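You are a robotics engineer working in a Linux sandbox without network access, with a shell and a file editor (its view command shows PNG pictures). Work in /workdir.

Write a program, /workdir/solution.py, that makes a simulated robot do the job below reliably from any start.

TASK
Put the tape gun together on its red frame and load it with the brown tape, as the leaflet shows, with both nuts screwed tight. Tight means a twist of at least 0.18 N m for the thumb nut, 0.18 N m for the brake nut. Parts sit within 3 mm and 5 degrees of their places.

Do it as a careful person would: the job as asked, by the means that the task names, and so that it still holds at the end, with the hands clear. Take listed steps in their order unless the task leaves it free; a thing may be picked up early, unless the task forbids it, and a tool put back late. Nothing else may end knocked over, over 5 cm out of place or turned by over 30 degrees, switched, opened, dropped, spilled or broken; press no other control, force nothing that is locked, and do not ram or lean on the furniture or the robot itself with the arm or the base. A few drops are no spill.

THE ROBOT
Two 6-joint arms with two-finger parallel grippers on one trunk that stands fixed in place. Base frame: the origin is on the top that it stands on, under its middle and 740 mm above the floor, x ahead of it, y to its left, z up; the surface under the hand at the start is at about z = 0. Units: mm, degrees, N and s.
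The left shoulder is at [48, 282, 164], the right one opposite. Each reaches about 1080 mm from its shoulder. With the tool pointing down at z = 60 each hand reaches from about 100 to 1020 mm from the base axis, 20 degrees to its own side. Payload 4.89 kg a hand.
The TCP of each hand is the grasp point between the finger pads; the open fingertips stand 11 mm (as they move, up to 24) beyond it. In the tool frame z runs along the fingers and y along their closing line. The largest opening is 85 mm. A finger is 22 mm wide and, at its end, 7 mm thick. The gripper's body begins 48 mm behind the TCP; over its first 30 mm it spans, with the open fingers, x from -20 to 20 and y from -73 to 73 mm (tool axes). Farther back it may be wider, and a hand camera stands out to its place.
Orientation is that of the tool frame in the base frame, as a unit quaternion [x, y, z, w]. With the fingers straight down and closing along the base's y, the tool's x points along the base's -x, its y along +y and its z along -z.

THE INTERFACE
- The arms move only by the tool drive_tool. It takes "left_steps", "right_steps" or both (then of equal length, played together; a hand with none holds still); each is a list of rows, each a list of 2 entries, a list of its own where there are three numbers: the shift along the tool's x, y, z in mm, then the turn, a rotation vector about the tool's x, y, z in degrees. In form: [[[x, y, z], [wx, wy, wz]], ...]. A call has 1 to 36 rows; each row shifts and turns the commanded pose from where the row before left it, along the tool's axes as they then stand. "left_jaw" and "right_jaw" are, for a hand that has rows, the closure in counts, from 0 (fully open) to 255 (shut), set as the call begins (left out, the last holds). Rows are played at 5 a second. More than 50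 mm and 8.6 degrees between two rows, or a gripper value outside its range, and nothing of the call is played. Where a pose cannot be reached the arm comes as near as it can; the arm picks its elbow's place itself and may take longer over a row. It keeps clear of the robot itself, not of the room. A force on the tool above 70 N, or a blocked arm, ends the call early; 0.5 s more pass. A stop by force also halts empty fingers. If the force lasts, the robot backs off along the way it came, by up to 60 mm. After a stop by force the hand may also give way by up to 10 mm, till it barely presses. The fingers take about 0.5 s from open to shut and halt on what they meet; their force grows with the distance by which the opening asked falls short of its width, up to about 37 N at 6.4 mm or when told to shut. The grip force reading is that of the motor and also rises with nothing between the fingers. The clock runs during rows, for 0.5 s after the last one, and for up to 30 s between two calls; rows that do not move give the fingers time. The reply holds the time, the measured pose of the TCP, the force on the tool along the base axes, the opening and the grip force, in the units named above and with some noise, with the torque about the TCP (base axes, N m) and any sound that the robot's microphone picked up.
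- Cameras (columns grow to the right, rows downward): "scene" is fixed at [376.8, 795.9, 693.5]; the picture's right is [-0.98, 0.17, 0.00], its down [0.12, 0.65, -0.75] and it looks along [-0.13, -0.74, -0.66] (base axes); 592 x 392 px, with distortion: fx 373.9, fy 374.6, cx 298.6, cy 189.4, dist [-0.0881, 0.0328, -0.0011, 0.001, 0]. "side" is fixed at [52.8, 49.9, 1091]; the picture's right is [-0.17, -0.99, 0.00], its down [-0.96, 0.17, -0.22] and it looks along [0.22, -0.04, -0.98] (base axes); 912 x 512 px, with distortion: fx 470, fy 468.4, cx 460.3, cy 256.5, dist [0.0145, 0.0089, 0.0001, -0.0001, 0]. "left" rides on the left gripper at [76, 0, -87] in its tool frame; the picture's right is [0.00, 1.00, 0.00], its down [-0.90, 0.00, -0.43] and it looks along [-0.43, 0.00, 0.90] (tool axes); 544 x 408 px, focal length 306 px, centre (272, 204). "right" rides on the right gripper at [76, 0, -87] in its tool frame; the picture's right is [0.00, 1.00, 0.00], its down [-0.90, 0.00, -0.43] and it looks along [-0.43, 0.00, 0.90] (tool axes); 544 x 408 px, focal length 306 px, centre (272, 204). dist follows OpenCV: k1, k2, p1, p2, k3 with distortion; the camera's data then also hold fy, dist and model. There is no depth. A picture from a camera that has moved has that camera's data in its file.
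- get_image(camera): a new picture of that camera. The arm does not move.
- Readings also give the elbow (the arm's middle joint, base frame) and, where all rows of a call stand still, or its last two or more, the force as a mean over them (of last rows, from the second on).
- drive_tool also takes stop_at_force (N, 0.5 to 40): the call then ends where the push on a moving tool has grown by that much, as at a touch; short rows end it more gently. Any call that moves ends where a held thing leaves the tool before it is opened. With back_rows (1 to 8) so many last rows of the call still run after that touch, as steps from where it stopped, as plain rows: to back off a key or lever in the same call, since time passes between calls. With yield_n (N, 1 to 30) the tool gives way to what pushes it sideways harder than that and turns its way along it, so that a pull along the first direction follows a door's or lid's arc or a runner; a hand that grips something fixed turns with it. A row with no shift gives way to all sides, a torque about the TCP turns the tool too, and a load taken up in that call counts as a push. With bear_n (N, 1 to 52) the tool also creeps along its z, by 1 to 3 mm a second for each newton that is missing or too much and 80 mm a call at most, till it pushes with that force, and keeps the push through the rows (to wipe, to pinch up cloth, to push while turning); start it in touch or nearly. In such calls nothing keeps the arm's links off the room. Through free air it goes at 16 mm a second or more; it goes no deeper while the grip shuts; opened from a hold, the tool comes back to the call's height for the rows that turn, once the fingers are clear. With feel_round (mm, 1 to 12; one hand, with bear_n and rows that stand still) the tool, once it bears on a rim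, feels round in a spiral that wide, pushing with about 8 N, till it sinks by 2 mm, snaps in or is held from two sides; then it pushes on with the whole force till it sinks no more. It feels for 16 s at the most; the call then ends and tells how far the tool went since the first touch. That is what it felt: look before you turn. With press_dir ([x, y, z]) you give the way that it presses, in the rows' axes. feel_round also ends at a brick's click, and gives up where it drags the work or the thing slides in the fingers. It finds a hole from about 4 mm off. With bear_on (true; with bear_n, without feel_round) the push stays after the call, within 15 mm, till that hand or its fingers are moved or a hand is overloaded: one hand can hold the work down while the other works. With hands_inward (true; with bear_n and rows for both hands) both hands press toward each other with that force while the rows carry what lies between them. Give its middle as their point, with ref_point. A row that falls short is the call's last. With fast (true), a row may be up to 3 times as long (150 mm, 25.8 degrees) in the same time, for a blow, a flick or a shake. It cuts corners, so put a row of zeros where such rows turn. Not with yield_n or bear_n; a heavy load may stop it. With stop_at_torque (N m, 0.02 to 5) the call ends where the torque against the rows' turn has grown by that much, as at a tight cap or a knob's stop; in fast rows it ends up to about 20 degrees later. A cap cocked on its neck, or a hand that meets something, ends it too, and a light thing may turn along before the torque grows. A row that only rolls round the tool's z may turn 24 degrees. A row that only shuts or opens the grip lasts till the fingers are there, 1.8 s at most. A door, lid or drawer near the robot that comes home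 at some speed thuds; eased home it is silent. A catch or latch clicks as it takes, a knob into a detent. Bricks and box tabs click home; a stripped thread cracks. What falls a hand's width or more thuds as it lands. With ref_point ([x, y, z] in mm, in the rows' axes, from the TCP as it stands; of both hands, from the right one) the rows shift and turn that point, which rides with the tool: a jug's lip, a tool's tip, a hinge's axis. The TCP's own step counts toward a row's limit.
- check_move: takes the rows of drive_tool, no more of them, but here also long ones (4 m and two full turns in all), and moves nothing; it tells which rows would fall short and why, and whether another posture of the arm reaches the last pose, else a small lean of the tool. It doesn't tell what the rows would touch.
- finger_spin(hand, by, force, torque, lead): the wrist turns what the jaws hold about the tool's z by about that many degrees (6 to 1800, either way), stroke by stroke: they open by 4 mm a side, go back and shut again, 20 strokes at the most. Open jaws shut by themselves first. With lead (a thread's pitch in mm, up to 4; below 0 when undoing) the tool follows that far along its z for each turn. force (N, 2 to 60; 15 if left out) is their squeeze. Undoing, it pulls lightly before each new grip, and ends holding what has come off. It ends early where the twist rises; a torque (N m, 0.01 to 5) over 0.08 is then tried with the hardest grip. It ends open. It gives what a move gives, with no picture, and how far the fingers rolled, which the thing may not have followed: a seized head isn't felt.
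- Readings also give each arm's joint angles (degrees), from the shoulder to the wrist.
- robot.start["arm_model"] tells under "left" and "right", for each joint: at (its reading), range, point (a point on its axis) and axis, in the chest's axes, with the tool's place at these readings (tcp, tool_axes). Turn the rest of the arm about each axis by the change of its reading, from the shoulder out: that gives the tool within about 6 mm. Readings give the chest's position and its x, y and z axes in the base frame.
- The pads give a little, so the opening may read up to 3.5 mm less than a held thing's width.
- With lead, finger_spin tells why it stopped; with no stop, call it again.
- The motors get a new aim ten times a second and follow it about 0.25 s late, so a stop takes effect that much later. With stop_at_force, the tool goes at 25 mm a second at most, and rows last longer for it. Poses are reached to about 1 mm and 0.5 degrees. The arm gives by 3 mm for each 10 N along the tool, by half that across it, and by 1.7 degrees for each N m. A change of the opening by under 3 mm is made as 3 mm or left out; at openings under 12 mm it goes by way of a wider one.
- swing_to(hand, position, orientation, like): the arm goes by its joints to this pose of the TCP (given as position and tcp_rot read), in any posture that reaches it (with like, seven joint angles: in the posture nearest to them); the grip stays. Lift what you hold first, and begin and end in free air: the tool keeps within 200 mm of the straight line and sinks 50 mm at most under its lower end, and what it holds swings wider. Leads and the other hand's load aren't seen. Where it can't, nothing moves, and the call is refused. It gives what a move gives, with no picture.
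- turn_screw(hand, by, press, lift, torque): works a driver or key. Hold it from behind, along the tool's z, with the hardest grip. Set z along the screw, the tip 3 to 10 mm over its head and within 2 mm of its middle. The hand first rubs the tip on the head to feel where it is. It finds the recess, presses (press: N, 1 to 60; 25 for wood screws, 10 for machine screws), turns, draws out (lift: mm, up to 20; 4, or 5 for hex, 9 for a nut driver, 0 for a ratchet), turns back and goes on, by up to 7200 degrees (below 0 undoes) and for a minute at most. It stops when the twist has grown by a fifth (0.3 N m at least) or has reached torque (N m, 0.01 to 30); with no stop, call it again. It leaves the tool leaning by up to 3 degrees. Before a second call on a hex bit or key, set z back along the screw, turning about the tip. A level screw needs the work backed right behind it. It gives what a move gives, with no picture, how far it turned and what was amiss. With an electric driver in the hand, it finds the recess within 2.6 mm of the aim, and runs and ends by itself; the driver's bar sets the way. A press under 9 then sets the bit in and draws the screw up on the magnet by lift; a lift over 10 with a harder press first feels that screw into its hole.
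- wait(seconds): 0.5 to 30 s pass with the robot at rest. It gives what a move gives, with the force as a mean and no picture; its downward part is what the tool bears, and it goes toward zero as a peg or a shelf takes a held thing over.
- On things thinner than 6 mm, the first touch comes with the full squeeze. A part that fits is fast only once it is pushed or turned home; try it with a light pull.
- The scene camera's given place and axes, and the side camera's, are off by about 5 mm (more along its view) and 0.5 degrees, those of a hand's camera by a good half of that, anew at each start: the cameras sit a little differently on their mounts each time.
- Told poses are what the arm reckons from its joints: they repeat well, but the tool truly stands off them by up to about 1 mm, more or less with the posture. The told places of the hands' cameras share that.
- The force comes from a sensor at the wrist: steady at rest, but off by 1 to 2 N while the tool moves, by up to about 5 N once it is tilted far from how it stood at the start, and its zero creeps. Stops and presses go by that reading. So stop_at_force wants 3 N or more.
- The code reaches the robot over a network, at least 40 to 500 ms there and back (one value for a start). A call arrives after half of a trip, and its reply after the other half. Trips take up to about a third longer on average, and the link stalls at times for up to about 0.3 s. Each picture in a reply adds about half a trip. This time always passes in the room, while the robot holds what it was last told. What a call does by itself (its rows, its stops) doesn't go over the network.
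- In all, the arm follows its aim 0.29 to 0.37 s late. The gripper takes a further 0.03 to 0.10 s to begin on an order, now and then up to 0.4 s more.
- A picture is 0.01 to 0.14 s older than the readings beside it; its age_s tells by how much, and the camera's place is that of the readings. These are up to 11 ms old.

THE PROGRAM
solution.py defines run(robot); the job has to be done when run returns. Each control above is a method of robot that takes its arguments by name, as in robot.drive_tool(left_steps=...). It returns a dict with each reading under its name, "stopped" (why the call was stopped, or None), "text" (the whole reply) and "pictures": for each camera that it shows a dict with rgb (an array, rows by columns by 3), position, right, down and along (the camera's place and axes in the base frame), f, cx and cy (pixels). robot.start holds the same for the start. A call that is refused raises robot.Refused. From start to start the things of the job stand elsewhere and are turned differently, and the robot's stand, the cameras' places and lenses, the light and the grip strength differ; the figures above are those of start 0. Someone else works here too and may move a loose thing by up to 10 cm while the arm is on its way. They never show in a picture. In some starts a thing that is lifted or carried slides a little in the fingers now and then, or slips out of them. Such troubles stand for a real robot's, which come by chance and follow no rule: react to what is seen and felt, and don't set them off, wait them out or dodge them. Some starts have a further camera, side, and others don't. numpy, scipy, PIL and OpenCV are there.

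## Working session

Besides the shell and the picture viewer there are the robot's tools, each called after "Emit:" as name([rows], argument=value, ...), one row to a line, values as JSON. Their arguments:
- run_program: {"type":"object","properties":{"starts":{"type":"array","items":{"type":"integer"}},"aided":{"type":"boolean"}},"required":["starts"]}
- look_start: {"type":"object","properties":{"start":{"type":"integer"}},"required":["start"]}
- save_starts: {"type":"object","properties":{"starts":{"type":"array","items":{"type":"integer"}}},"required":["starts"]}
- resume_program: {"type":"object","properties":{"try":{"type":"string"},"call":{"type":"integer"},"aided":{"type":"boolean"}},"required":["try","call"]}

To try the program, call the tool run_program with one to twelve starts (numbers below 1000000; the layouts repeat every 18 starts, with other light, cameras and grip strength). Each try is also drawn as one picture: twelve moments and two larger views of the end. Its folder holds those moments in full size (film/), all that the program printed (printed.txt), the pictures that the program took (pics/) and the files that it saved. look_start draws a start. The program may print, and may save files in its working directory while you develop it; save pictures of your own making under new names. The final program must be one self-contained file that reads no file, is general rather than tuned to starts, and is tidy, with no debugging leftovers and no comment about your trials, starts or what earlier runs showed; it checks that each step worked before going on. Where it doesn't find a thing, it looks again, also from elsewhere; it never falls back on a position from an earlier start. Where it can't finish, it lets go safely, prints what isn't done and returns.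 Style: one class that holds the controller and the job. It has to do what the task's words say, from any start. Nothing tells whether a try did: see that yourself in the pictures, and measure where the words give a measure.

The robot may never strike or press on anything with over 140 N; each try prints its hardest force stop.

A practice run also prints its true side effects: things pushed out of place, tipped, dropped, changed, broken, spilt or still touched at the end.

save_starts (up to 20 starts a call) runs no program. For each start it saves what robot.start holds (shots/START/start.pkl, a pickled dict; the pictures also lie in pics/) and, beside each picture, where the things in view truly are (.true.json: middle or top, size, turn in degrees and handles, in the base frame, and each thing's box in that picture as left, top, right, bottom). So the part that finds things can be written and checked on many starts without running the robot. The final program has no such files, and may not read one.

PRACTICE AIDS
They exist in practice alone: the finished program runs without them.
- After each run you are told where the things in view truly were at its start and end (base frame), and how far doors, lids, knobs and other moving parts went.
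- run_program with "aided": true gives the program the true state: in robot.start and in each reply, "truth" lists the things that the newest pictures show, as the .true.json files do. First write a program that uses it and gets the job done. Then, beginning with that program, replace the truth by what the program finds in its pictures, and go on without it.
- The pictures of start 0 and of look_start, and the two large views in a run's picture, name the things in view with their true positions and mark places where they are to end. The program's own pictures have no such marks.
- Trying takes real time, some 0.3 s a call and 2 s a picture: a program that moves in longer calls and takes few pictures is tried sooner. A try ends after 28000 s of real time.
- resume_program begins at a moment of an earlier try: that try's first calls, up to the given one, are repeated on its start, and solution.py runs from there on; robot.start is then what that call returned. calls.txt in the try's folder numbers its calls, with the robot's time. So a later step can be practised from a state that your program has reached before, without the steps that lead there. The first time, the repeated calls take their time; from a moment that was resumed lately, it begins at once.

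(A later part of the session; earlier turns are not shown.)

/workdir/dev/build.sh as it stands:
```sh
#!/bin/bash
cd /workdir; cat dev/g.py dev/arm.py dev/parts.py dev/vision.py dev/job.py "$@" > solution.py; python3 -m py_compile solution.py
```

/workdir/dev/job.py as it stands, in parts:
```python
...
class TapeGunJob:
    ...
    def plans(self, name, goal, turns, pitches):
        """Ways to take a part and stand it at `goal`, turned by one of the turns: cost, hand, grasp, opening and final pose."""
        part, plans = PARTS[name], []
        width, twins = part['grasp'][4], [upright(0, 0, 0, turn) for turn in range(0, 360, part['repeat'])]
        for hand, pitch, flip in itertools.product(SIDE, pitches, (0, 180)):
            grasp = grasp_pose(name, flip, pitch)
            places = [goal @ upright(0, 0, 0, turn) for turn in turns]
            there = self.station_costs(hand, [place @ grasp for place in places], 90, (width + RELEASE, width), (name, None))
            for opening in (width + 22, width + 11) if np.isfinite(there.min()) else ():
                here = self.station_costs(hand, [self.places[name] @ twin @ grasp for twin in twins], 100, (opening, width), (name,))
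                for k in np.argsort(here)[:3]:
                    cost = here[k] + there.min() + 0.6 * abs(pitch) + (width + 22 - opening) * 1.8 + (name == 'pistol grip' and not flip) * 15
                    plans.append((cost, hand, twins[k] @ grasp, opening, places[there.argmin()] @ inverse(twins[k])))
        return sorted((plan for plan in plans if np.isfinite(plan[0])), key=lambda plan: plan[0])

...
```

```bash
cd /workdir; cut -c1-190 runs/012_start0/log.txt | grep -v "best_fit\| find " | head -230
```

```text
   8     9 look v001 left <389.7 269.2 449.9 y0.1 t0.0> w85.3
  12    13 look v002 left <431.1 273.0 450.1 y-0.0 t25.2> w85.3
  16    18 look v003 left <399.6 59.6 450.4 y-0.0 t14.9> w85.3
  20    22 look v004 left <169.5 81.8 449.8 y0.1 t24.9> w85.3
  24    25 look v005 right <389.4 -268.4 450.3 y0.0 t0.1> w85.3
  28    29 look v006 right <431.3 -273.1 449.9 y0.1 t25.2> w85.3
  32    34 look v007 right <399.7 -59.9 449.5 y0.0 t15.2> w85.3
  38    42 look v008 right <169.6 -81.4 449.8 y0.0 t24.9> w85.3
  38    42 calibrate right [4] ...
  44    56   look v009 right <375.8 21.1 192.2 y-120.0 t14.9> w85.3
  48    62   look v010 right <353.9 17.5 192.7 y-40.1 t15.1> w85.3
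  52    69   look v011 right <384.1 21.0 191.8 y40.0 t0.2> w85.3
  56    76   look v012 right <375.5 -7.5 192.4 y120.0 t15.0> w85.3
  60    82   look v013 right <382.4 12.3 192.9 y-160.0 t15.0> w85.3
  60    82 mount right [ 1.2  0.9 -3.5] [-0.3 -0.7 -2.7] frame <337.7 -6.4 -0.0 y-89.9 t0.0>
  60    82 calibrate left [4] ...
  68   104   look v014 left <384.0 -2.2 192.6 y160.0 t15.1> w85.3
  72   110   look v015 left <376.6 18.2 192.6 y-120.1 t14.9> w85.3
  76   117   look v016 left <385.0 -10.4 192.0 y-39.8 t0.3> w85.3
  80   124   look v017 left <355.0 -7.2 192.7 y40.1 t14.9> w85.3
  84   130   look v018 left <376.3 -10.8 192.8 y119.9 t15.0> w85.3
  84   130 mount left [-1.5  1.1  3.3] [ 0.5 -3.4 -2.2] frame <338.0 -7.3 -0.0 y-90.0 t0.0>
  84   130 install wiper flap ...
  84   130   approach wiper flap False ...
  84   130     choose wiper flap False -> {hand:right grasp:<0.0 0.0 46.0 y90.0 t0.0> opening:38 place:<338.0 65.7 16.0 y-90.0 t0.0> final:True}
  94   166     look v019 right <168.5 222.9 110.2 y35.5 t0.2> w85.3
  94   166     sight wiper flap view -> True
  94   166   approach wiper flap False -> {hand:right grasp:<0.0 0.0 46.0 y90.0 t0.0> opening:38 place:<338.0 65.7 16.0 y-90.0 t0.0> final:True}
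  94   166   pick_up wiper flap {hand:right grasp:<0.0 0.0 46.0 y90.0 t0.0> opening:38 place:<338.0 65.7 16.0 y-90.0 t0.0> final:True} ...
  98   176     lower right <169.5 224.6 46.0 y34.6 t0.0> -> -0.23
 100   181   put_on_pin wiper flap right <0.0 0.0 0.0 y0.0 t0.0> ...
 105   188     look v020 right <337.5 64.8 127.4 y0.1 t0.2> w15.9
 105   188       in hand wiper flap: shift [-0.5  0.2  2.8] turn [-0.8  1.5  2.4]
 108   191     look v021 right <337.4 65.6 122.1 y2.2 t1.9> w15.9
 108   191       in hand wiper flap: shift [-0.8 -0.2  0.9] turn [-0.4 -0.   0.3]
 110   197     lower right <336.5 65.6 63.4 y2.7 t2.1> -> 0.27
 112   201   inspect wiper flap right ...
 116   207     look v022 right <335.7 65.6 130.3 y2.7 t1.8> w84.5
 116   207   inspect wiper flap right -> ([ 0.1 -0.8  1.7] 0.07 1.40)
 116   207 install pressure roller ...
 116   207   approach pressure roller False ...
 116   207     choose pressure roller False -> {hand:left grasp:<0.0 0.0 45.6 y-15.0 t0.0> opening:50 place:<338.4 33.8 16.0 y-59.1 t0.0> final:True}
 124   222     look v023 left <285.2 186.3 110.2 y-24.4 t0.2> w85.3
 124   222     sight pressure roller view -> True
 124   222   approach pressure roller False -> {hand:left grasp:<0.0 0.0 45.6 y-15.0 t0.0> opening:50 place:<338.4 33.8 16.0 y-59.1 t0.0> final:True}
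 124   222   pick_up pressure roller {hand:left grasp:<0.0 0.0 45.6 y-15.0 t0.0> opening:50 place:<338.4 33.8 16.0 y-59.1 t0.0> final:True} ...
 128   231     lower left <284.9 187.4 45.6 y-24.3 t0.0> -> 0.73
 130   236   put_on_pin pressure roller left <0.0 0.0 0.0 y30.0 t0.0> ...
 134   242     look v024 left <338.4 33.3 138.0 y-74.2 t0.3> w27.5
 134   242       in hand pressure roller: shift [ 0.3  0.7 -0.2] turn [ 0.1 -0.   0. ]
 136   249     lower left <336.9 32.4 60.6 y-73.9 t0.2> -> 1.70
 138   253   inspect pressure roller left ...
 142   259     look v025 left <336.8 32.2 128.8 y-73.7 t0.2> w85.3
 142   259   inspect pressure roller left -> ([ 1.1 -0.1 -0.4] 0.94 1.46)
 142   259 install pistol grip ...
 142   259   approach pistol grip False ...
 142   259     choose pistol grip False -> {hand:left grasp:<21.0 -48.0 28.6 y102.5 t0.0> opening:61 place:<338.3 -7.1 24.0 y-88.9 t0.0> final:True}
 149   270     look v026 left <443.9 414.9 105.1 y-1.5 t0.0> w85.3
 149   270     sight pistol grip view -> True
 149   270   approach pistol grip False -> {hand:left grasp:<21.0 -48.0 28.6 y102.5 t0.0> opening:61 place:<338.3 -7.1 24.0 y-88.9 t0.0> final:True}
 149   270   pick_up pistol grip {hand:left grasp:<21.0 -48.0 28.6 y102.5 t0.0> opening:61 place:<338.3 -7.1 24.0 y-88.9 t0.0> final:True} ...
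 153   280     lower left <442.9 415.2 28.6 y-1.2 t0.0> -> 1.23
 155   285   put_on_pin pistol grip left <0.0 0.0 0.0 y0.0 t0.0> ...
 160   296     look v027 left <291.8 -28.6 131.7 y13.5 t0.3> w39.2
 160   296       in hand pistol grip: shift [-0.8  0.5 -0.2] turn [ 0.4  2.3 -0.6]
 163   299     look v028 left <289.4 -29.5 124.3 y12.9 t2.5> w39.2
 163   299       in hand pistol grip: shift [-0.5 -0.1 -0.1] turn [ 0.6  0.2 -0.1]
 165   306     lower left <288.8 -29.4 52.2 y12.8 t2.7> -> 0.68
 167   310   inspect pistol grip left ...
 171   316     look v029 left <289.1 -28.8 128.5 y12.9 t2.3> w85.3
 171   316   inspect pistol grip left -> ([-0.4 -0.3  0.9] 1.80 1.60)
 171   316 install cheek bar ...
 171   316   approach cheek bar False ...
 171   316     choose cheek bar False -> {hand:right grasp:<-22.0 0.0 16.6 y180.0 t0.0> opening:50 place:<337.1 -7.2 68.0 y-89.1 t0.0> final:True}
 179   333     look v030 right <416.7 240.0 104.1 y109.2 t0.1> w84.5
 179   333     sight cheek bar view -> True
 179   333   approach cheek bar False -> {hand:right grasp:<-22.0 0.0 16.6 y180.0 t0.0> opening:50 place:<337.1 -7.2 68.0 y-89.1 t0.0> final:True}
 179   333   pick_up cheek bar {hand:right grasp:<-22.0 0.0 16.6 y180.0 t0.0> opening:50 place:<337.1 -7.2 68.0 y-89.1 t0.0> final:True} ...
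 183   343     lower right <414.7 239.4 28.6 y109.3 t0.0> -> 0.65
 185   348   put_on_pin cheek bar right <0.0 0.0 0.0 y0.0 t0.0> ...
 189   354     look v031 right <336.2 15.2 119.6 y90.8 t0.2> w28.1
 189   354       in hand cheek bar: shift [0.3 1.6 1.4] turn [ 0.1  0.5 -0. ]
 191   359     lower right <337.5 14.6 85.4 y90.8 t0.4> -> 1.62
 193   362   inspect cheek bar right ...
 197   368     look v032 right <337.3 14.8 128.5 y90.9 t0.5> w85.3
 197   368   inspect cheek bar right -> ([-0.4  0.5  0.8] 1.81 1.37)
 197   368 install thumb nut ...
 197   368   approach thumb nut False ...
 197   368     choose thumb nut False -> {hand:left grasp:<0.0 0.0 27.6 y-60.0 t0.0> opening:50 place:<335.9 -7.3 72.0 y15.8 t0.0> final:True}
 203   383   approach thumb nut False RAISED there is no clear way
 203   383   recover  ...
 203   383   approach thumb nut False ...
 203   383     choose thumb nut False -> {hand:left grasp:<0.0 0.0 27.6 y-75.0 t0.0> opening:50 place:<335.9 -7.3 72.0 y30.8 t0.0> final:True}
 204   385   approach thumb nut False RAISED there is no clear way
 204   385   recover  ...
 204   385   approach thumb nut False ...
 204   385     choose thumb nut False -> {hand:left grasp:<0.0 0.0 27.6 y-45.0 t0.0> opening:50 place:<335.9 -7.3 72.0 y0.8 t0.0> final:True}
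 210   400     look v033 left <225.4 -198.8 105.9 y-41.0 t0.3> w85.3
 210   400     sight thumb nut view -> True
 210   400   approach thumb nut False -> {hand:left grasp:<0.0 0.0 27.6 y-45.0 t0.0> opening:50 place:<335.9 -7.3 72.0 y0.8 t0.0> final:True}
 210   400   pick_up thumb nut {hand:left grasp:<0.0 0.0 27.6 y-45.0 t0.0> opening:50 place:<335.9 -7.3 72.0 y0.8 t0.0> final:True} ...
 214   410     lower left <225.0 -198.3 27.6 y-40.8 t0.0> -> -0.01
 216   415   put_on_pin thumb nut left <0.0 0.0 0.0 y90.0 t0.0> ...
 220   420     look v034 left <336.4 -7.5 128.7 y-44.2 t0.2> w27.3
 220   420       in hand thumb nut: shift [-0.9  0.8  1.2] turn [-0.1 -0.9  0. ]
 222   425    ! drive_tool left [337.4, -7.2, 105.0] F[0.7, -0.9, 1.3] w27.3 stopped in row 9 (left hand): touch
 222   425     lower left <336.6 -7.6 99.2 y-44.1 t0.7> -> 5.83
 224   428   screw_down thumb nut left ...
 226   493    ! finger_spin left [337.8, -7.3, 105.4] F[-0.5, -0.3, 0.3] w41.3 fingers rolled: 1050.0
 227   555    ! finger_spin left [337.3, -7.5, 101.9] F[-0.3, -0.7, 0.4] w41.3 fingers rolled: 900.0
 228   589    ! finger_spin left [337.4, -6.9, 100.8] F[-0.4, -1.4, 0.2] w41.3 fingers rolled: 252.0 / stopped: the twist at the wrist rose to the torque asked for
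 228   589   inspect thumb nut left ...
 232   594     look v035 left <337.5 -6.9 128.2 y-47.9 t0.2> w84.5
 232   594   inspect thumb nut left -> ([ 0.   0.1 -0.5] 0.92 1.48)
 232   594 install tape hub ...
 232   594   approach tape hub False ...
 232   594     choose tape hub False -> {hand:left grasp:<0.0 0.0 49.6 y-135.0 t0.0> opening:49 place:<409.0 -40.5 16.0 y91.2 t0.0> final:True}
 237   600     look v036 left <207.6 97.2 111.2 y-60.1 t0.2> w84.5
 237   600     sight tape hub view -> True
 237   600   approach tape hub False -> {hand:left grasp:<0.0 0.0 49.6 y-135.0 t0.0> opening:49 place:<409.0 -40.5 16.0 y91.2 t0.0> final:True}
 237   600   pick_up tape hub {hand:left grasp:<0.0 0.0 49.6 y-135.0 t0.0> opening:49 place:<409.0 -40.5 16.0 y91.2 t0.0> final:True} ...
 241   610     lower left <207.8 96.9 49.7 y-60.3 t0.0> -> 1.09
 243   615   put_on_pin tape hub left <0.0 0.0 0.0 y-180.0 t0.0> ...
 248   622     look v037 left <409.0 -40.5 158.8 y-44.0 t0.3> w26.7
 248   622       in hand tape hub: shift [-0.1  0.7  0.1] turn [-0.   0.2  0.5]
 250   630     lower left <408.6 -41.3 65.4 y-43.5 t0.0> -> 1.55
 252   634   inspect tape hub left ...
 256   640     look v038 left <408.5 -41.5 129.2 y-43.5 t0.1> w84.8
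 256   640   inspect tape hub left -> ([0.1 0.1 0.2] 0.15 1.63)
 256   640 install parcel tape ...
 256   640   approach parcel tape False ...
 256   640     choose parcel tape False -> {hand:left grasp:<-30.7 -30.7 55.0 y-45.0 t0.0> opening:33.50 place:<408.7 -40.9 19.0 y1.0 t0.0> final:True}
 261   647     look v039 left <310.5 -259.6 106.8 y-44.5 t0.1> w84.8
 261   647     sight parcel tape view -> True
 261   647   approach parcel tape False -> {hand:left grasp:<-30.7 -30.7 55.0 y-45.0 t0.0> opening:33.50 place:<408.7 -40.9 19.0 y1.0 t0.0> final:True}
 261   647   pick_up parcel tape {hand:left grasp:<-30.7 -30.7 55.0 y-45.0 t0.0> opening:33.50 place:<408.7 -40.9 19.0 y1.0 t0.0> final:True} ...
 265   656     lower left <309.7 -260.3 55.0 y-44.7 t0.0> -> 0.02
 267   661   put_on_pin parcel tape left <0.0 0.0 0.0 y90.0 t0.0> ...
 271   666     look v040 left <379.2 -72.6 163.0 y-44.0 t0.3> w11.6
 271   666       in hand parcel tape: shift [-0.1  0.   0.1] turn [ 0.  -0.2 -0. ]
 273   675     lower left <378.6 -72.2 72.8 y-43.9 t0.2> -> 1.41
 275   678   inspect parcel tape left ...
 279   684     look v041 left <378.8 -72.5 130.2 y-44.0 t0.3> w84.8
 279   684   inspect parcel tape left -> ([ 0.5 -0.5 -0. ] 0.07 1.03)
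 279   684 install brake disc ...
 279   684   approach brake disc False ...
 279   684     choose brake disc False -> {hand:left grasp:<0.0 0.0 24.8 y-105.0 t0.0> opening:54 place:<408.8 -40.7 68.0 y61.1 t0.0> final:True}
 285   694     look v042 left <228.9 -349.0 105.5 y-106.8 t0.2> w84.8
 285   694     sight brake disc view -> True
 285   694   approach brake disc False -> {hand:left grasp:<0.0 0.0 24.8 y-105.0 t0.0> opening:54 place:<408.8 -40.7 68.0 y61.1 t0.0> final:True}
 285   694   pick_up brake disc {hand:left grasp:<0.0 0.0 24.8 y-105.0 t0.0> opening:54 place:<408.8 -40.7 68.0 y61.1 t0.0> final:True} ...
 289   704     lower left <228.8 -349.0 24.8 y-106.7 t0.0> -> -0.40
 290   707   pick_up brake disc {hand:left grasp:<0.0 0.0 24.8 y-105.0 t0.0> opening:54 place:<408.8 -40.7 68.0 y61.1 t0.0> final:True} RAISED the fingers did not close on it as they should
 290   707   recover  ...
 292   712   approach brake disc False ...
 292   712     choose brake disc False -> {hand:left grasp:<0.0 0.0 24.8 y-105.0 t0.0> opening:54 place:<408.8 -40.7 68.0 y61.1 t0.0> final:True}
 297   717     look v043 left <228.2 -349.3 104.4 y-106.8 t0.2> w84.8
 297   717     sight brake disc view -> True
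 297   717     choose brake disc False -> {hand:left grasp:<0.0 0.0 24.8 y-105.0 t0.0> opening:54 place:<408.8 -40.7 68.0 y61.1 t0.0> final:True}
 302   722     look v044 left <197.6 -307.4 104.8 y-106.8 t0.4> w84.8
 302   722     sight brake disc view -> True
 302   722   approach brake disc False -> {hand:left grasp:<0.0 0.0 24.8 y-105.0 t0.0> opening:54 place:<408.8 -40.7 68.0 y61.1 t0.0> final:True}
 302   722   pick_up brake disc {hand:left grasp:<0.0 0.0 24.8 y-105.0 t0.0> opening:54 place:<408.8 -40.7 68.0 y61.1 t0.0> final:True} ...
 306   733     lower left <197.9 -307.5 24.8 y-106.7 t0.0> -> -0.46
 308   737   put_on_pin brake disc left <0.0 0.0 0.0 y150.0 t0.0> ...
 313   746     look v045 left <409.0 -40.3 132.9 y-43.9 t0.2> w30.8
 313   746       in hand brake disc: shift [-0.2  0.7  0.2] turn [0.1 0.  0. ]
 315   751     lower left <408.1 -40.8 91.0 y-44.0 t0.1> -> 1.48
 317   754   inspect brake disc left ...
 322   761     look v046 left <408.5 -40.7 129.6 y-43.9 t0.3> w84.8
 322   761   inspect brake disc left -> ([-0.5  0.   0.2] 0.13 1.56)
 322   761 install brake nut ...
 322   761   approach brake nut False ...
 322   761     choose brake nut False -> {hand:left grasp:<0.0 0.0 26.9 y-60.0 t0.0> opening:58 place:<409.1 -40.8 78.0 y16.0 t0.0> final:True}
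 327   769     look v047 left <324.3 -374.8 105.2 y-58.2 t0.1> w84.8
 327   769     sight brake nut view -> True
 327   769   approach brake nut False -> {hand:left grasp:<0.0 0.0 26.9 y-60.0 t0.0> opening:58 place:<409.1 -40.8 78.0 y16.0 t0.0> final:True}
 327   769   pick_up brake nut {hand:left grasp:<0.0 0.0 26.9 y-60.0 t0.0> opening:58 place:<409.1 -40.8 78.0 y16.0 t0.0> final:True} ...
 331   780     lower left <323.7 -375.0 26.9 y-58.2 t0.0> -> 0.19
 333   784   put_on_pin brake nut left <0.0 0.0 0.0 y105.0 t0.0> ...
 337   792     look v048 left <409.3 -41.0 136.0 y-44.0 t0.2> w34.8
 337   792       in hand brake nut: shift [-1.   0.8 -2.8] turn [ 0.1 -1.2  0. ]
 339   796    ! drive_tool left [407.8, -41.2, 108.6] F[-0.9, -1.3, 1.3] w34.8 stopped in row 8 (left hand): touch
 339   796     lower left <407.6 -40.7 100.9 y-44.0 t1.1> -> 7.72
 341   799   screw_down brake nut left ...
 343   867    ! finger_spin left [407.8, -42.9, 112.0] F[-0.3, -0.5, 0.3] w52.1 fingers rolled: 1050.0
 344   932    ! finger_spin left [407.2, -43.3, 108.9] F[-0.4, -1.1, 0.1] w52.1 fingers rolled: 900.0
 345   968    ! finger_spin left [407.0, -43.5, 108.5] F[-0.9, -1.4, 0.0] w52.1 fingers rolled: 252.0 / stopped: the twist at the wrist rose to the torque asked for
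 345   968   inspect brake nut left ...
 349   973     look v049 left <406.8 -43.6 129.4 y-43.6 t1.5> w84.8
 349   973   inspect brake nut left -> ([-0.6 -1.1  3.5] 0.28 1.48)
 351   979 end
```

View /workdir/start0/pics/000_scene.png

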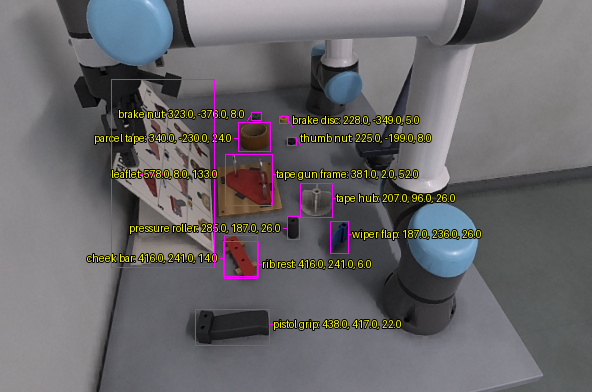

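```bash
cd /workdir; ls runs/012_start18 | grep -v pkl; for s in 18 19 20; do echo == $s; cut -c1-170 runs/012_start$s/log.txt | grep "in hand\|lower\|inspect.*->\|RAISED\|!\|mount" | grep -v "lower.* 0.0> -> -\?[01]\."; done
```

```text
calls.txt
film
film.png
log.txt
pics
printed.txt
solution.py
== 18
  60    89 mount right [ 0.7  1.6 -3.7] [ 2.2 -1.8  0.7] frame <338.3 -7.5 0.2 y-89.9 t0.0>
  84   139 mount left [ 1.6 -0.5  3. ] [ 1.5  1.8 -2.7] frame <337.4 -7.7 0.2 y-90.1 t0.0>
  98   188     lower right <169.5 223.3 46.0 y34.6 t0.0> -> 0.98
 104   199       in hand wiper flap: shift [-0.   0.2 -0.1] turn [ 0.2  0.2 -0.1]
 106   206     lower right <337.3 65.1 61.6 y0.2 t0.3> -> 1.47
 112   216   inspect wiper flap right -> ([-0.  -1.2  2.1] 0.29 1.37)
 121   235     lower right <285.1 187.1 45.6 y60.2 t0.0> -> 1.15
 127   246       in hand pressure roller: shift [-0.3 -0.1  0.3] turn [0.1 0.3 0. ]
 129   254     lower right <338.5 32.1 62.0 y74.9 t0.4> -> 0.94
 135   264   inspect pressure roller right -> ([-0.1  0.2  0.8] 0.38 1.51)
 148   293     lower left <442.9 414.0 28.6 y-1.4 t0.0> -> 1.54
 154   308       in hand pistol grip: shift [ 0.3 -0.5 -0.2] turn [-0.1  0.4 -0.2]
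 157   315    ! drive_tool left [289.8, -28.6, 93.3] F[-0.6, -0.3, 1.2] w39.3 stopped in row 13 (left hand): touch
 157   315     lower left <290.8 -28.8 52.7 y12.6 t0.3> -> 40.64
 160   318       in hand pistol grip: shift [ 0.5 -0.2  3.3] turn [-0.1 -0.7  0.2]
 162   324    ! drive_tool left [290.1, -29.5, 92.6] F[-0.3, 0.4, 1.0] w39.3 stopped in row 14 (left hand): touch
 162   324     lower left <290.1 -28.9 55.8 y13.1 t0.5> -> 36.76
 165   326       in hand pistol grip: shift [ 0.4 -0.1  0.5] turn [ 0.1 -2.2 -0.1]
 168   330       in hand pistol grip: shift [ 0.  -0.  -0.1] turn [ 0.1 -0.4  0. ]
 170   336    ! drive_tool left [292.5, -28.2, 87.4] F[-0.9, 0.7, 2.1] w39.3 stopped in row 16 (left hand): touch
 170   336     lower left <291.9 -28.5 55.9 y13.0 t3.1> -> 31.48
 173   339       in hand pistol grip: shift [-0.3 -0.  -0.2] turn [-0.1 -8.8 -0.3]
 176   342       in hand pistol grip: shift [ 2.1  0.4 -6.3] turn [ 0.2 -9.4 -0.4]
 179   346       in hand pistol grip: shift [ 0.3  0.1 -0.5] turn [ 0.1 -0.4 -0.3]
 181   350    ! drive_tool left [291.4, -27.4, 108.3] F[0.1, -1.1, 0.2] w39.3 stopped in row 5 (left hand): touch
 181   350     lower left <291.7 -28.1 45.7 y11.9 t21.6> -> 62.63
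 184   352       in hand pistol grip: shift [ 0.9 -0.   0.2] turn [ 0.  -0.8  0.1]
 187   356       in hand pistol grip: shift [3.3 0.1 1.8] turn [-0.1 -3.5  0.5]
 190   359       in hand pistol grip: shift [-0.  -0.   0.1] turn [-0.1  0.1  0.1]
 192   365    ! drive_tool left [297.6, -25.9, 71.7] F[-0.5, -0.7, -2.6] w39.3 stopped in row 17 (left hand): touch
 192   365     lower left <297.8 -25.5 45.0 y12.6 t25.8> -> 26.71
 195   368       in hand pistol grip: shift [ 0.1 -0.  -0.1] turn [ 0.  -0.2 -0.1]
 198   372       in hand pistol grip: shift [ 0.2  0.  -0.1] turn [ 0.1 -0.7 -0.1]
 200   375    ! drive_tool left [298.7, -28.6, 112.0] F[0.3, -1.2, 1.1] w39.3 stopped in row 4 (left hand): touch
 200   375     lower left <298.0 -28.5 44.5 y12.4 t26.6> -> 67.47
 201   376   put_on_pin pistol grip left <0.0 0.0 0.0 y0.0 t0.0> RAISED it does not go onto its pin
 207   386         in hand pistol grip: shift [-0.8 -0.1  0.5] turn [-0.2  2.4  0.3]
 209   393    ! drive_tool left [461.8, -285.8, 25.5] F[-0.4, -0.9, 2.0] w39.3 stopped in row 23 (left hand): touch
 209   393       lower left <461.4 -285.7 19.3 y12.9 t24.1> -> 6.22
 223   424     lower right <453.5 -286.4 31.6 y13.4 t0.0> -> -1.15
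 229   437       in hand pistol grip: shift [-0.1 -0.4  2.7] turn [-0.4 -0.2  0.2]
 231   445     lower right <288.6 -28.1 52.9 y12.8 t0.6> -> 1.80
 237   455   inspect pistol grip right -> ([ 0.1 -1.7  2.2] 1.66 1.52)
 248   479     lower right <416.9 239.5 28.6 y109.2 t0.0> -> 0.68
 254   490       in hand cheek bar: shift [ 0.1  0.  -0.3] turn [0.1 0.7 0. ]
 256   495     lower right <338.8 14.5 83.9 y90.5 t0.8> -> 1.41
 262   505   inspect cheek bar right -> ([-0.1  0.5  1.2] 1.80 1.36)
 275   540     lower left <224.3 -199.3 27.6 y-64.6 t0.0> -> -0.76
 281   551       in hand thumb nut: shift [-0.8  0.1  0.9] turn [-0.  -1.7 -0. ]
 283   555    ! drive_tool left [338.0, -8.2, 104.6] F[0.4, 0.4, 1.6] w27.6 stopped in row 9 (left hand): touch
 283   555     lower left <337.7 -8.1 98.5 y-44.7 t1.6> -> 6.06
 287   626    ! finger_spin left [337.7, -8.1, 103.6] F[-0.3, 0.1, 0.4] w41.1 fingers rolled: 1050.0
 288   687    ! finger_spin left [337.5, -7.7, 101.2] F[0.2, -0.3, 0.4] w41.1 fingers rolled: 900.0
 289   723    ! finger_spin left [337.1, -7.8, 100.8] F[0.0, -0.3, 0.1] w41.1 fingers rolled: 225.0 / stopped: the twist at the wrist rose to the torque asked for
 293   728   inspect thumb nut left -> ([ 0.4  0.5 -1.7] 1.11 1.49)
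 302   745     lower left <207.3 96.2 49.7 y-60.5 t0.0> -> 0.76
 308   756       in hand tape hub: shift [0.1 0.2 0. ] turn [ 0.   0.3 -0.2]
 310   765     lower left <407.7 -41.4 65.3 y-44.5 t0.3> -> 1.72
 317   777   inspect tape hub left -> ([-0.1  0.   0.7] 0.14 1.61)
 326   794     lower left <308.3 -260.6 55.0 y-46.2 t0.0> -> -0.83
 332   806       in hand parcel tape: shift [-0.8 -0.4  0.1] turn [ 0.1 -0.1  0. ]
 334   815     lower left <377.8 -72.3 71.9 y-44.1 t0.1> -> 1.22
 340   825   inspect parcel tape left -> ([ 0.5 -0.2  0.1] 0.08 1.04)
 350   846     lower left <227.4 -349.3 24.8 y-29.0 t0.0> -> -0.58
 357   860       in hand brake disc: shift [-0.4  0.2  0.3] turn [ 0.  -0.4 -0. ]
 359   866     lower left <407.8 -41.9 91.4 y-43.9 t0.4> -> 0.84
 365   875   inspect brake disc left -> ([-0.3 -0.7  0.5] 0.62 1.45)
 374   895     lower left <322.2 -376.1 26.9 y-60.6 t0.0> -> 0.62
 380   908       in hand brake nut: shift [ 0.1  0.1 -0.3] turn [ 0.  -0.1 -0. ]
 382   912    ! drive_tool left [408.0, -42.2, 112.9] F[0.0, -0.1, 1.5] w35.1 stopped in row 7 (left hand): touch
 382   912     lower left <408.6 -42.2 104.1 y-44.2 t0.1> -> 8.82
 386   983    ! finger_spin left [407.7, -41.8, 112.3] F[0.4, -0.1, 0.1] w52.0 fingers rolled: 1050.0
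 387  1048    ! finger_spin left [408.0, -42.7, 109.2] F[0.0, 0.2, 0.2] w52.0 fingers rolled: 900.0
 388  1086    ! finger_spin left [408.1, -42.4, 108.6] F[0.3, 0.0, -0.1] w52.0 fingers rolled: 276.0 / stopped: the twist at the wrist rose to the torque asked for
 392  1091   inspect brake nut left -> ([-0.4 -0.2  0.3] 0.70 1.55)
== 19
  60    80 mount right [1.4 0.  2. ] [-0.3  1.6 -2.2] frame <387.3 -107.9 0.1 y-90.0 t0.0>
  84   126 mount left [ 2.5 -3.7 -1.4] [-0.9  0.6 -0.5] frame <389.2 -107.6 0.1 y-89.9 t0.0>
  95   162     lower right <101.6 -24.3 48.3 y30.0 t30.0> -> -1.19
 101   171       in hand wiper flap: shift [-0.5  0.3 -0. ] turn [-0.1  0.3 -0.3]
 103   178    ! drive_tool right [163.6, -17.3, 47.4] F[-1.7, -0.7, -0.5] w16.0 stopped in row 23 (right hand): touch
 103   178     lower right <164.0 -16.5 43.3 y59.8 t29.7> -> 4.06
 115   199     lower right <159.7 -23.3 46.7 y60.2 t0.2> -> 0.67
 121   209       in hand wiper flap: shift [-0.3 -0.   0.5] turn [0.1 0.4 0.2]
 123   216     lower right <387.2 -35.7 61.6 y0.1 t0.7> -> 1.79
 129   225   inspect wiper flap right -> ([-0.5 -0.7  1.9] 0.09 1.41)
 141   248     lower left <280.8 169.1 45.6 y-18.6 t0.0> -> 0.14
 147   258       in hand pressure roller: shift [ 0.3  0.  -0.4] turn [-0.1 -0.  -0. ]
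 149   266     lower left <389.1 -67.9 60.1 y-74.9 t0.1> -> 1.84
 155   275   inspect pressure roller left -> ([ 1.5 -0.2 -0.3] 1.23 1.41)
 167   298     lower left <373.9 299.2 28.6 y-42.9 t0.0> -> 0.91
 174   313       in hand pistol grip: shift [-0.5 -0.3 -0.2] turn [ 0.1 -2.   0.2]
 177   316       in hand pistol grip: shift [ 0. -0.  0.] turn [ 0.3 -0.   0. ]
 179   323     lower left <340.4 -128.7 51.9 y12.8 t2.1> -> 1.28
 185   332   inspect pistol grip left -> ([ 0.2 -0.9  1. ] 1.12 1.62)
 197   360     lower right <359.4 124.3 28.6 y82.1 t0.0> -> 1.42
 203   370       in hand cheek bar: shift [ 0.2  0.2 -0.9] turn [-0.1  0.3 -0.2]
 205   375    ! drive_tool right [387.6, -85.3, 85.8] F[-0.4, 0.2, 1.7] w28.0 stopped in row 11 (right hand): touch
 205   375     lower right <386.9 -85.5 83.9 y89.7 t0.3> -> 1.92
 211   384   inspect cheek bar right -> ([-0.3  0.4  1.4] 1.60 1.38)
 222   413     lower left <299.6 79.5 27.6 y-17.2 t0.0> -> -0.15
 228   423       in hand thumb nut: shift [0.1 0.1 0. ] turn [ 0. -0. -0.]
 230   427    ! drive_tool left [388.7, -108.2, 104.9] F[0.1, 0.4, 0.4] w27.2 stopped in row 9 (left hand): touch
 230   427     lower left <388.6 -107.8 98.0 y-45.1 t0.1> -> 6.88
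 234   496    ! finger_spin left [387.9, -108.3, 105.3] F[0.3, 0.3, 0.2] w41.2 fingers rolled: 1050.0
 235   560    ! finger_spin left [388.5, -108.2, 103.5] F[0.5, 0.4, -0.5] w41.2 fingers rolled: 900.0
 236   595    ! finger_spin left [389.1, -107.7, 102.6] F[0.4, 0.7, -0.3] w41.2 fingers rolled: 277.0 / stopped: the twist at the wrist rose to the torque asked for
 240   600   inspect thumb nut left -> ([ 0.2  0.1 -0.7] 0.44 1.43)
 251   618     lower left <200.0 -129.9 49.6 y-27.4 t0.0> -> 0.48
 257   629       in hand tape hub: shift [-0.4  0.  -0.3] turn [ 0.   0.  -0.4]
 259   638     lower left <459.7 -141.1 64.4 y-44.3 t0.2> -> 1.82
 265   647   inspect tape hub left -> ([0.3 0.5 0.2] 0.19 1.63)
 277   673     lower right <524.9 -475.5 55.0 y-44.5 t0.0> -> -0.05
 283   685       in hand parcel tape: shift [-0.9  0.6 -0.2] turn [ 0.1  0.1 -0. ]
 286   688       in hand parcel tape: shift [ 0.  0. -0.] turn [-0. -0.  0.]
 288   696     lower right <487.5 -110.8 72.4 y-44.0 t0.2> -> 1.42
 294   705   inspect parcel tape right -> ([-0.4  0.1  0.5] 0.09 1.17)
 307   736     lower left <69.2 -177.6 24.8 y-77.6 t0.0> -> -0.36
 313   747       in hand brake disc: shift [ 0.5  0.1 -0.3] turn [ 0.1  0.1 -0. ]
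 315   752     lower left <460.2 -141.9 90.9 y-43.8 t0.2> -> 1.42
 322   762   inspect brake disc left -> ([-0.2 -0.1  0.1] 0.42 1.53)
 331   779     lower left <369.1 -322.1 26.9 y-59.2 t0.0> -> -0.50
 337   789       in hand brake nut: shift [ 0.3 -0.  -0.2] turn [ 0.  -0.2 -0. ]
 339   793    ! drive_tool left [460.0, -141.5, 112.2] F[0.3, 0.6, 0.7] w34.8 stopped in row 8 (left hand): touch
 339   793     lower left <460.4 -141.8 102.8 y-43.9 t0.1> -> 9.36
 343   864    ! finger_spin left [459.7, -140.7, 113.6] F[0.2, 0.1, -0.5] w52.0 fingers rolled: 1050.0
 344   932    ! finger_spin left [459.4, -141.2, 111.0] F[0.2, 0.4, -0.3] w52.0 fingers rolled: 900.0
 345   968    ! finger_spin left [458.9, -141.8, 110.8] F[0.6, 0.7, -0.4] w52.0 fingers rolled: 226.0 / stopped: the twist at the wrist rose to the torque asked for
 349   973   inspect brake nut left -> ([-0.2 -0.2  0.6] 0.91 1.57)
== 20
  61    85 mount right [-0.1  0.3 -2. ] [-0.5  1.4  1.7] frame <387.8 42.0 -0.2 y-90.0 t0.0>
  85   134 mount left [-3.4  0.4 -1.1] [ 0.2 -1.2 -0.2] frame <387.6 41.9 -0.2 y-90.0 t0.0>
  95   170     lower left <379.4 312.4 46.0 y-91.3 t0.0> -> 0.70
 101   182       in hand wiper flap: shift [ 0.8  0.5 -0.8] turn [ 0.2 -0.2 -0.9]
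 103   189     lower left <389.0 114.8 60.3 y-0.9 t0.5> -> 2.43
 109   199   inspect wiper flap left -> ([ 0.2 -0.8  1.7] 0.14 1.38)
 118   218     lower left <318.9 447.6 45.5 y36.8 t0.0> -> 0.15
 124   232       in hand pressure roller: shift [0.  0.1 0.2] turn [ 0.1  0.  -0. ]
 126   240     lower left <388.2 81.5 60.3 y-75.0 t0.0> -> 1.81
 132   249   inspect pressure roller left -> ([ 1.   0.3 -0.3] 0.96 1.40)
 141   266     lower left <280.8 40.2 24.8 y-47.9 t0.0> -> -0.83
 147   275       in hand brake disc: shift [0.1 0.  0.2] turn [ 0.1 -0.1 -0. ]
 149   282    ! drive_tool left [280.8, 119.4, 23.9] F[0.5, 0.2, 1.4] w31.7 stopped in row 23 (left hand): touch
 149   282     lower left <280.4 119.7 20.4 y-29.7 t0.2> -> 3.55
 164   317     lower right <240.8 331.9 28.6 y-68.2 t0.0> -> 0.51
 170   330       in hand pistol grip: shift [ 0.7 -0.4 -0.5] turn [ 0.1 -3.6  0.3]
 173   333       in hand pistol grip: shift [ 0.9 -0.   0.3] turn [-0.5  2.5 -0.3]
 176   336       in hand pistol grip: shift [-0. -0.  0.] turn [-0.5  0.   0.1]
 178   343     lower right <340.6 21.5 51.3 y12.8 t1.1> -> 1.42
 185   355   inspect pistol grip right -> ([ 0.1 -1.8  2.1] 0.95 1.53)
 197   382     lower left <437.0 248.2 28.5 y-85.5 t0.0> -> -0.85
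 203   392       in hand cheek bar: shift [-0.3  0.1  0.3] turn [ 0.  -0.2 -0. ]
 205   397     lower left <388.0 64.4 82.4 y-89.8 t0.3> -> 1.51
 211   406   inspect cheek bar left -> ([-1.1 -0.7  0.9] 1.38 1.34)
 223   435     lower right <256.4 219.5 27.6 y59.9 t0.0> -> -0.75
 229   445       in hand thumb nut: shift [-0.5  0.   0.7] turn [-0.  -0.1 -0. ]
 231   449    ! drive_tool right [387.8, 42.4, 111.2] F[0.3, -0.2, 0.2] w27.6 stopped in row 7 (right hand): touch
 231   449     lower right <387.4 41.5 97.9 y45.0 t0.2> -> 13.27
 234   451       in hand thumb nut: shift [ 0.3 -0.1 -0.4] turn [-0.1 -0.1 -0. ]
 236   456    ! drive_tool right [387.5, 41.3, 104.7] F[0.1, 0.8, 1.8] w27.6 stopped in row 8 (right hand): touch
 236   456     lower right <387.7 41.7 97.5 y45.0 t0.3> -> 7.17
 240   526    ! finger_spin right [387.7, 41.1, 106.5] F[0.3, 0.2, 0.0] w41.3 fingers rolled: 1060.0
 241   590    ! finger_spin right [387.3, 41.7, 103.8] F[0.0, 0.2, 0.2] w41.3 fingers rolled: 900.0
 242   626    ! finger_spin right [387.6, 42.2, 102.9] F[-0.7, 0.4, 0.4] w41.3 fingers rolled: 252.0 / stopped: the twist at the wrist rose to the torque asked for
 246   631   inspect thumb nut right -> ([-0.   0.2 -0.6] 0.37 1.52)
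 259   667     lower left <174.7 -301.2 49.7 y-167.1 t0.0> -> 0.48
 267   684       in hand tape hub: shift [ 0.   0.  -0.3] turn [ 0.  -0.  -0.5]
 269   693    ! drive_tool left [459.1, 8.3, 66.3] F[0.5, 1.0, 0.9] w26.9 stopped in row 30 (left hand): touch
 269   693     lower left <458.4 8.3 64.3 y-44.7 t0.2> -> 2.03
 275   702   inspect tape hub left -> ([0.2 0.4 0.4] 0.17 1.61)
 284   719     lower left <324.6 -191.7 54.9 y-43.9 t0.0> -> 0.47
 290   730       in hand parcel tape: shift [-0.1 -0.4  0.2] turn [ 0.  -0.1  0. ]
 292   738     lower left <428.5 -22.4 72.9 y-43.7 t0.2> -> 1.40
 298   747   inspect parcel tape left -> ([ 0.6 -0.4  0. ] 0.19 1.05)
 307   764     lower left <279.7 119.7 25.2 y-30.3 t0.3> -> -1.61
 314   776       in hand brake disc: shift [-0.2  0.1  0.6] turn [-0.1  0.3 -0. ]
 316   781     lower left <458.2 8.7 90.1 y-28.7 t0.1> -> 1.76
 322   791   inspect brake disc left -> ([-0.5  0.1  0.7] 0.37 1.48)
 331   809     lower left <203.4 44.3 26.9 y-45.6 t0.0> -> 0.40
 337   820       in hand brake nut: shift [ 0.3  0.1 -0.5] turn [-0.1  0.5 -0. ]
 339   823    ! drive_tool left [458.7, 8.8, 112.6] F[0.3, -0.1, 1.6] w35.5 stopped in row 8 (left hand): touch
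 339   823     lower left <458.8 8.5 103.1 y-28.9 t0.6> -> 9.47
 343   896    ! finger_spin left [458.2, 8.4, 112.6] F[0.9, -0.8, 1.0] w52.8 fingers rolled: 1050.0
 344   962    ! finger_spin left [457.0, 7.3, 109.5] F[0.7, -0.5, 1.0] w52.1 fingers rolled: 900.0
 345   998    ! finger_spin left [457.6, 6.8, 108.6] F[0.4, 0.1, 0.8] w52.1 fingers rolled: 226.0 / stopped: the twist at the wrist rose to the torque asked for
 349  1003   inspect brake nut left -> ([ 0.2 -0.5  0.7] 0.55 1.58)
```

```bash
cd /workdir; sed -n 330,345p runs/012_start0/calls.txt | cut -c1-250; cat runs/012_start0/printed.txt | tail -30 | cut -c1-400
```

```text
330 773.3 s drive_tool
331 779.7 s drive_tool
332 781.9 s drive_tool
333 784.5 s drive_tool
334 784.7 s check_move
335 790.5 s drive_tool
336 791.7 s wait
337 791.9 s get_image
338 793.4 s drive_tool
339 795.8 s drive_tool
340 797.0 s drive_tool
341 799.2 s drive_tool
342 800.4 s drive_tool
343 867.4 s finger_spin
344 931.5 s finger_spin
345 967.9 s finger_spin
The thumb nut: there is no clear way.
The thumb nut: there is no clear way.
The brake disc: the fingers did not close on it as they should.
done 9 time 979.2 cpu 28
```

```bash
cd /workdir; sed -i "s/(name == 'pistol grip' and not flip) \* 15/(name == 'pistol grip' and flip > 0) * 25/" dev/job.py; dev/build.sh dev/log.py
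```

```text
(no output)
```

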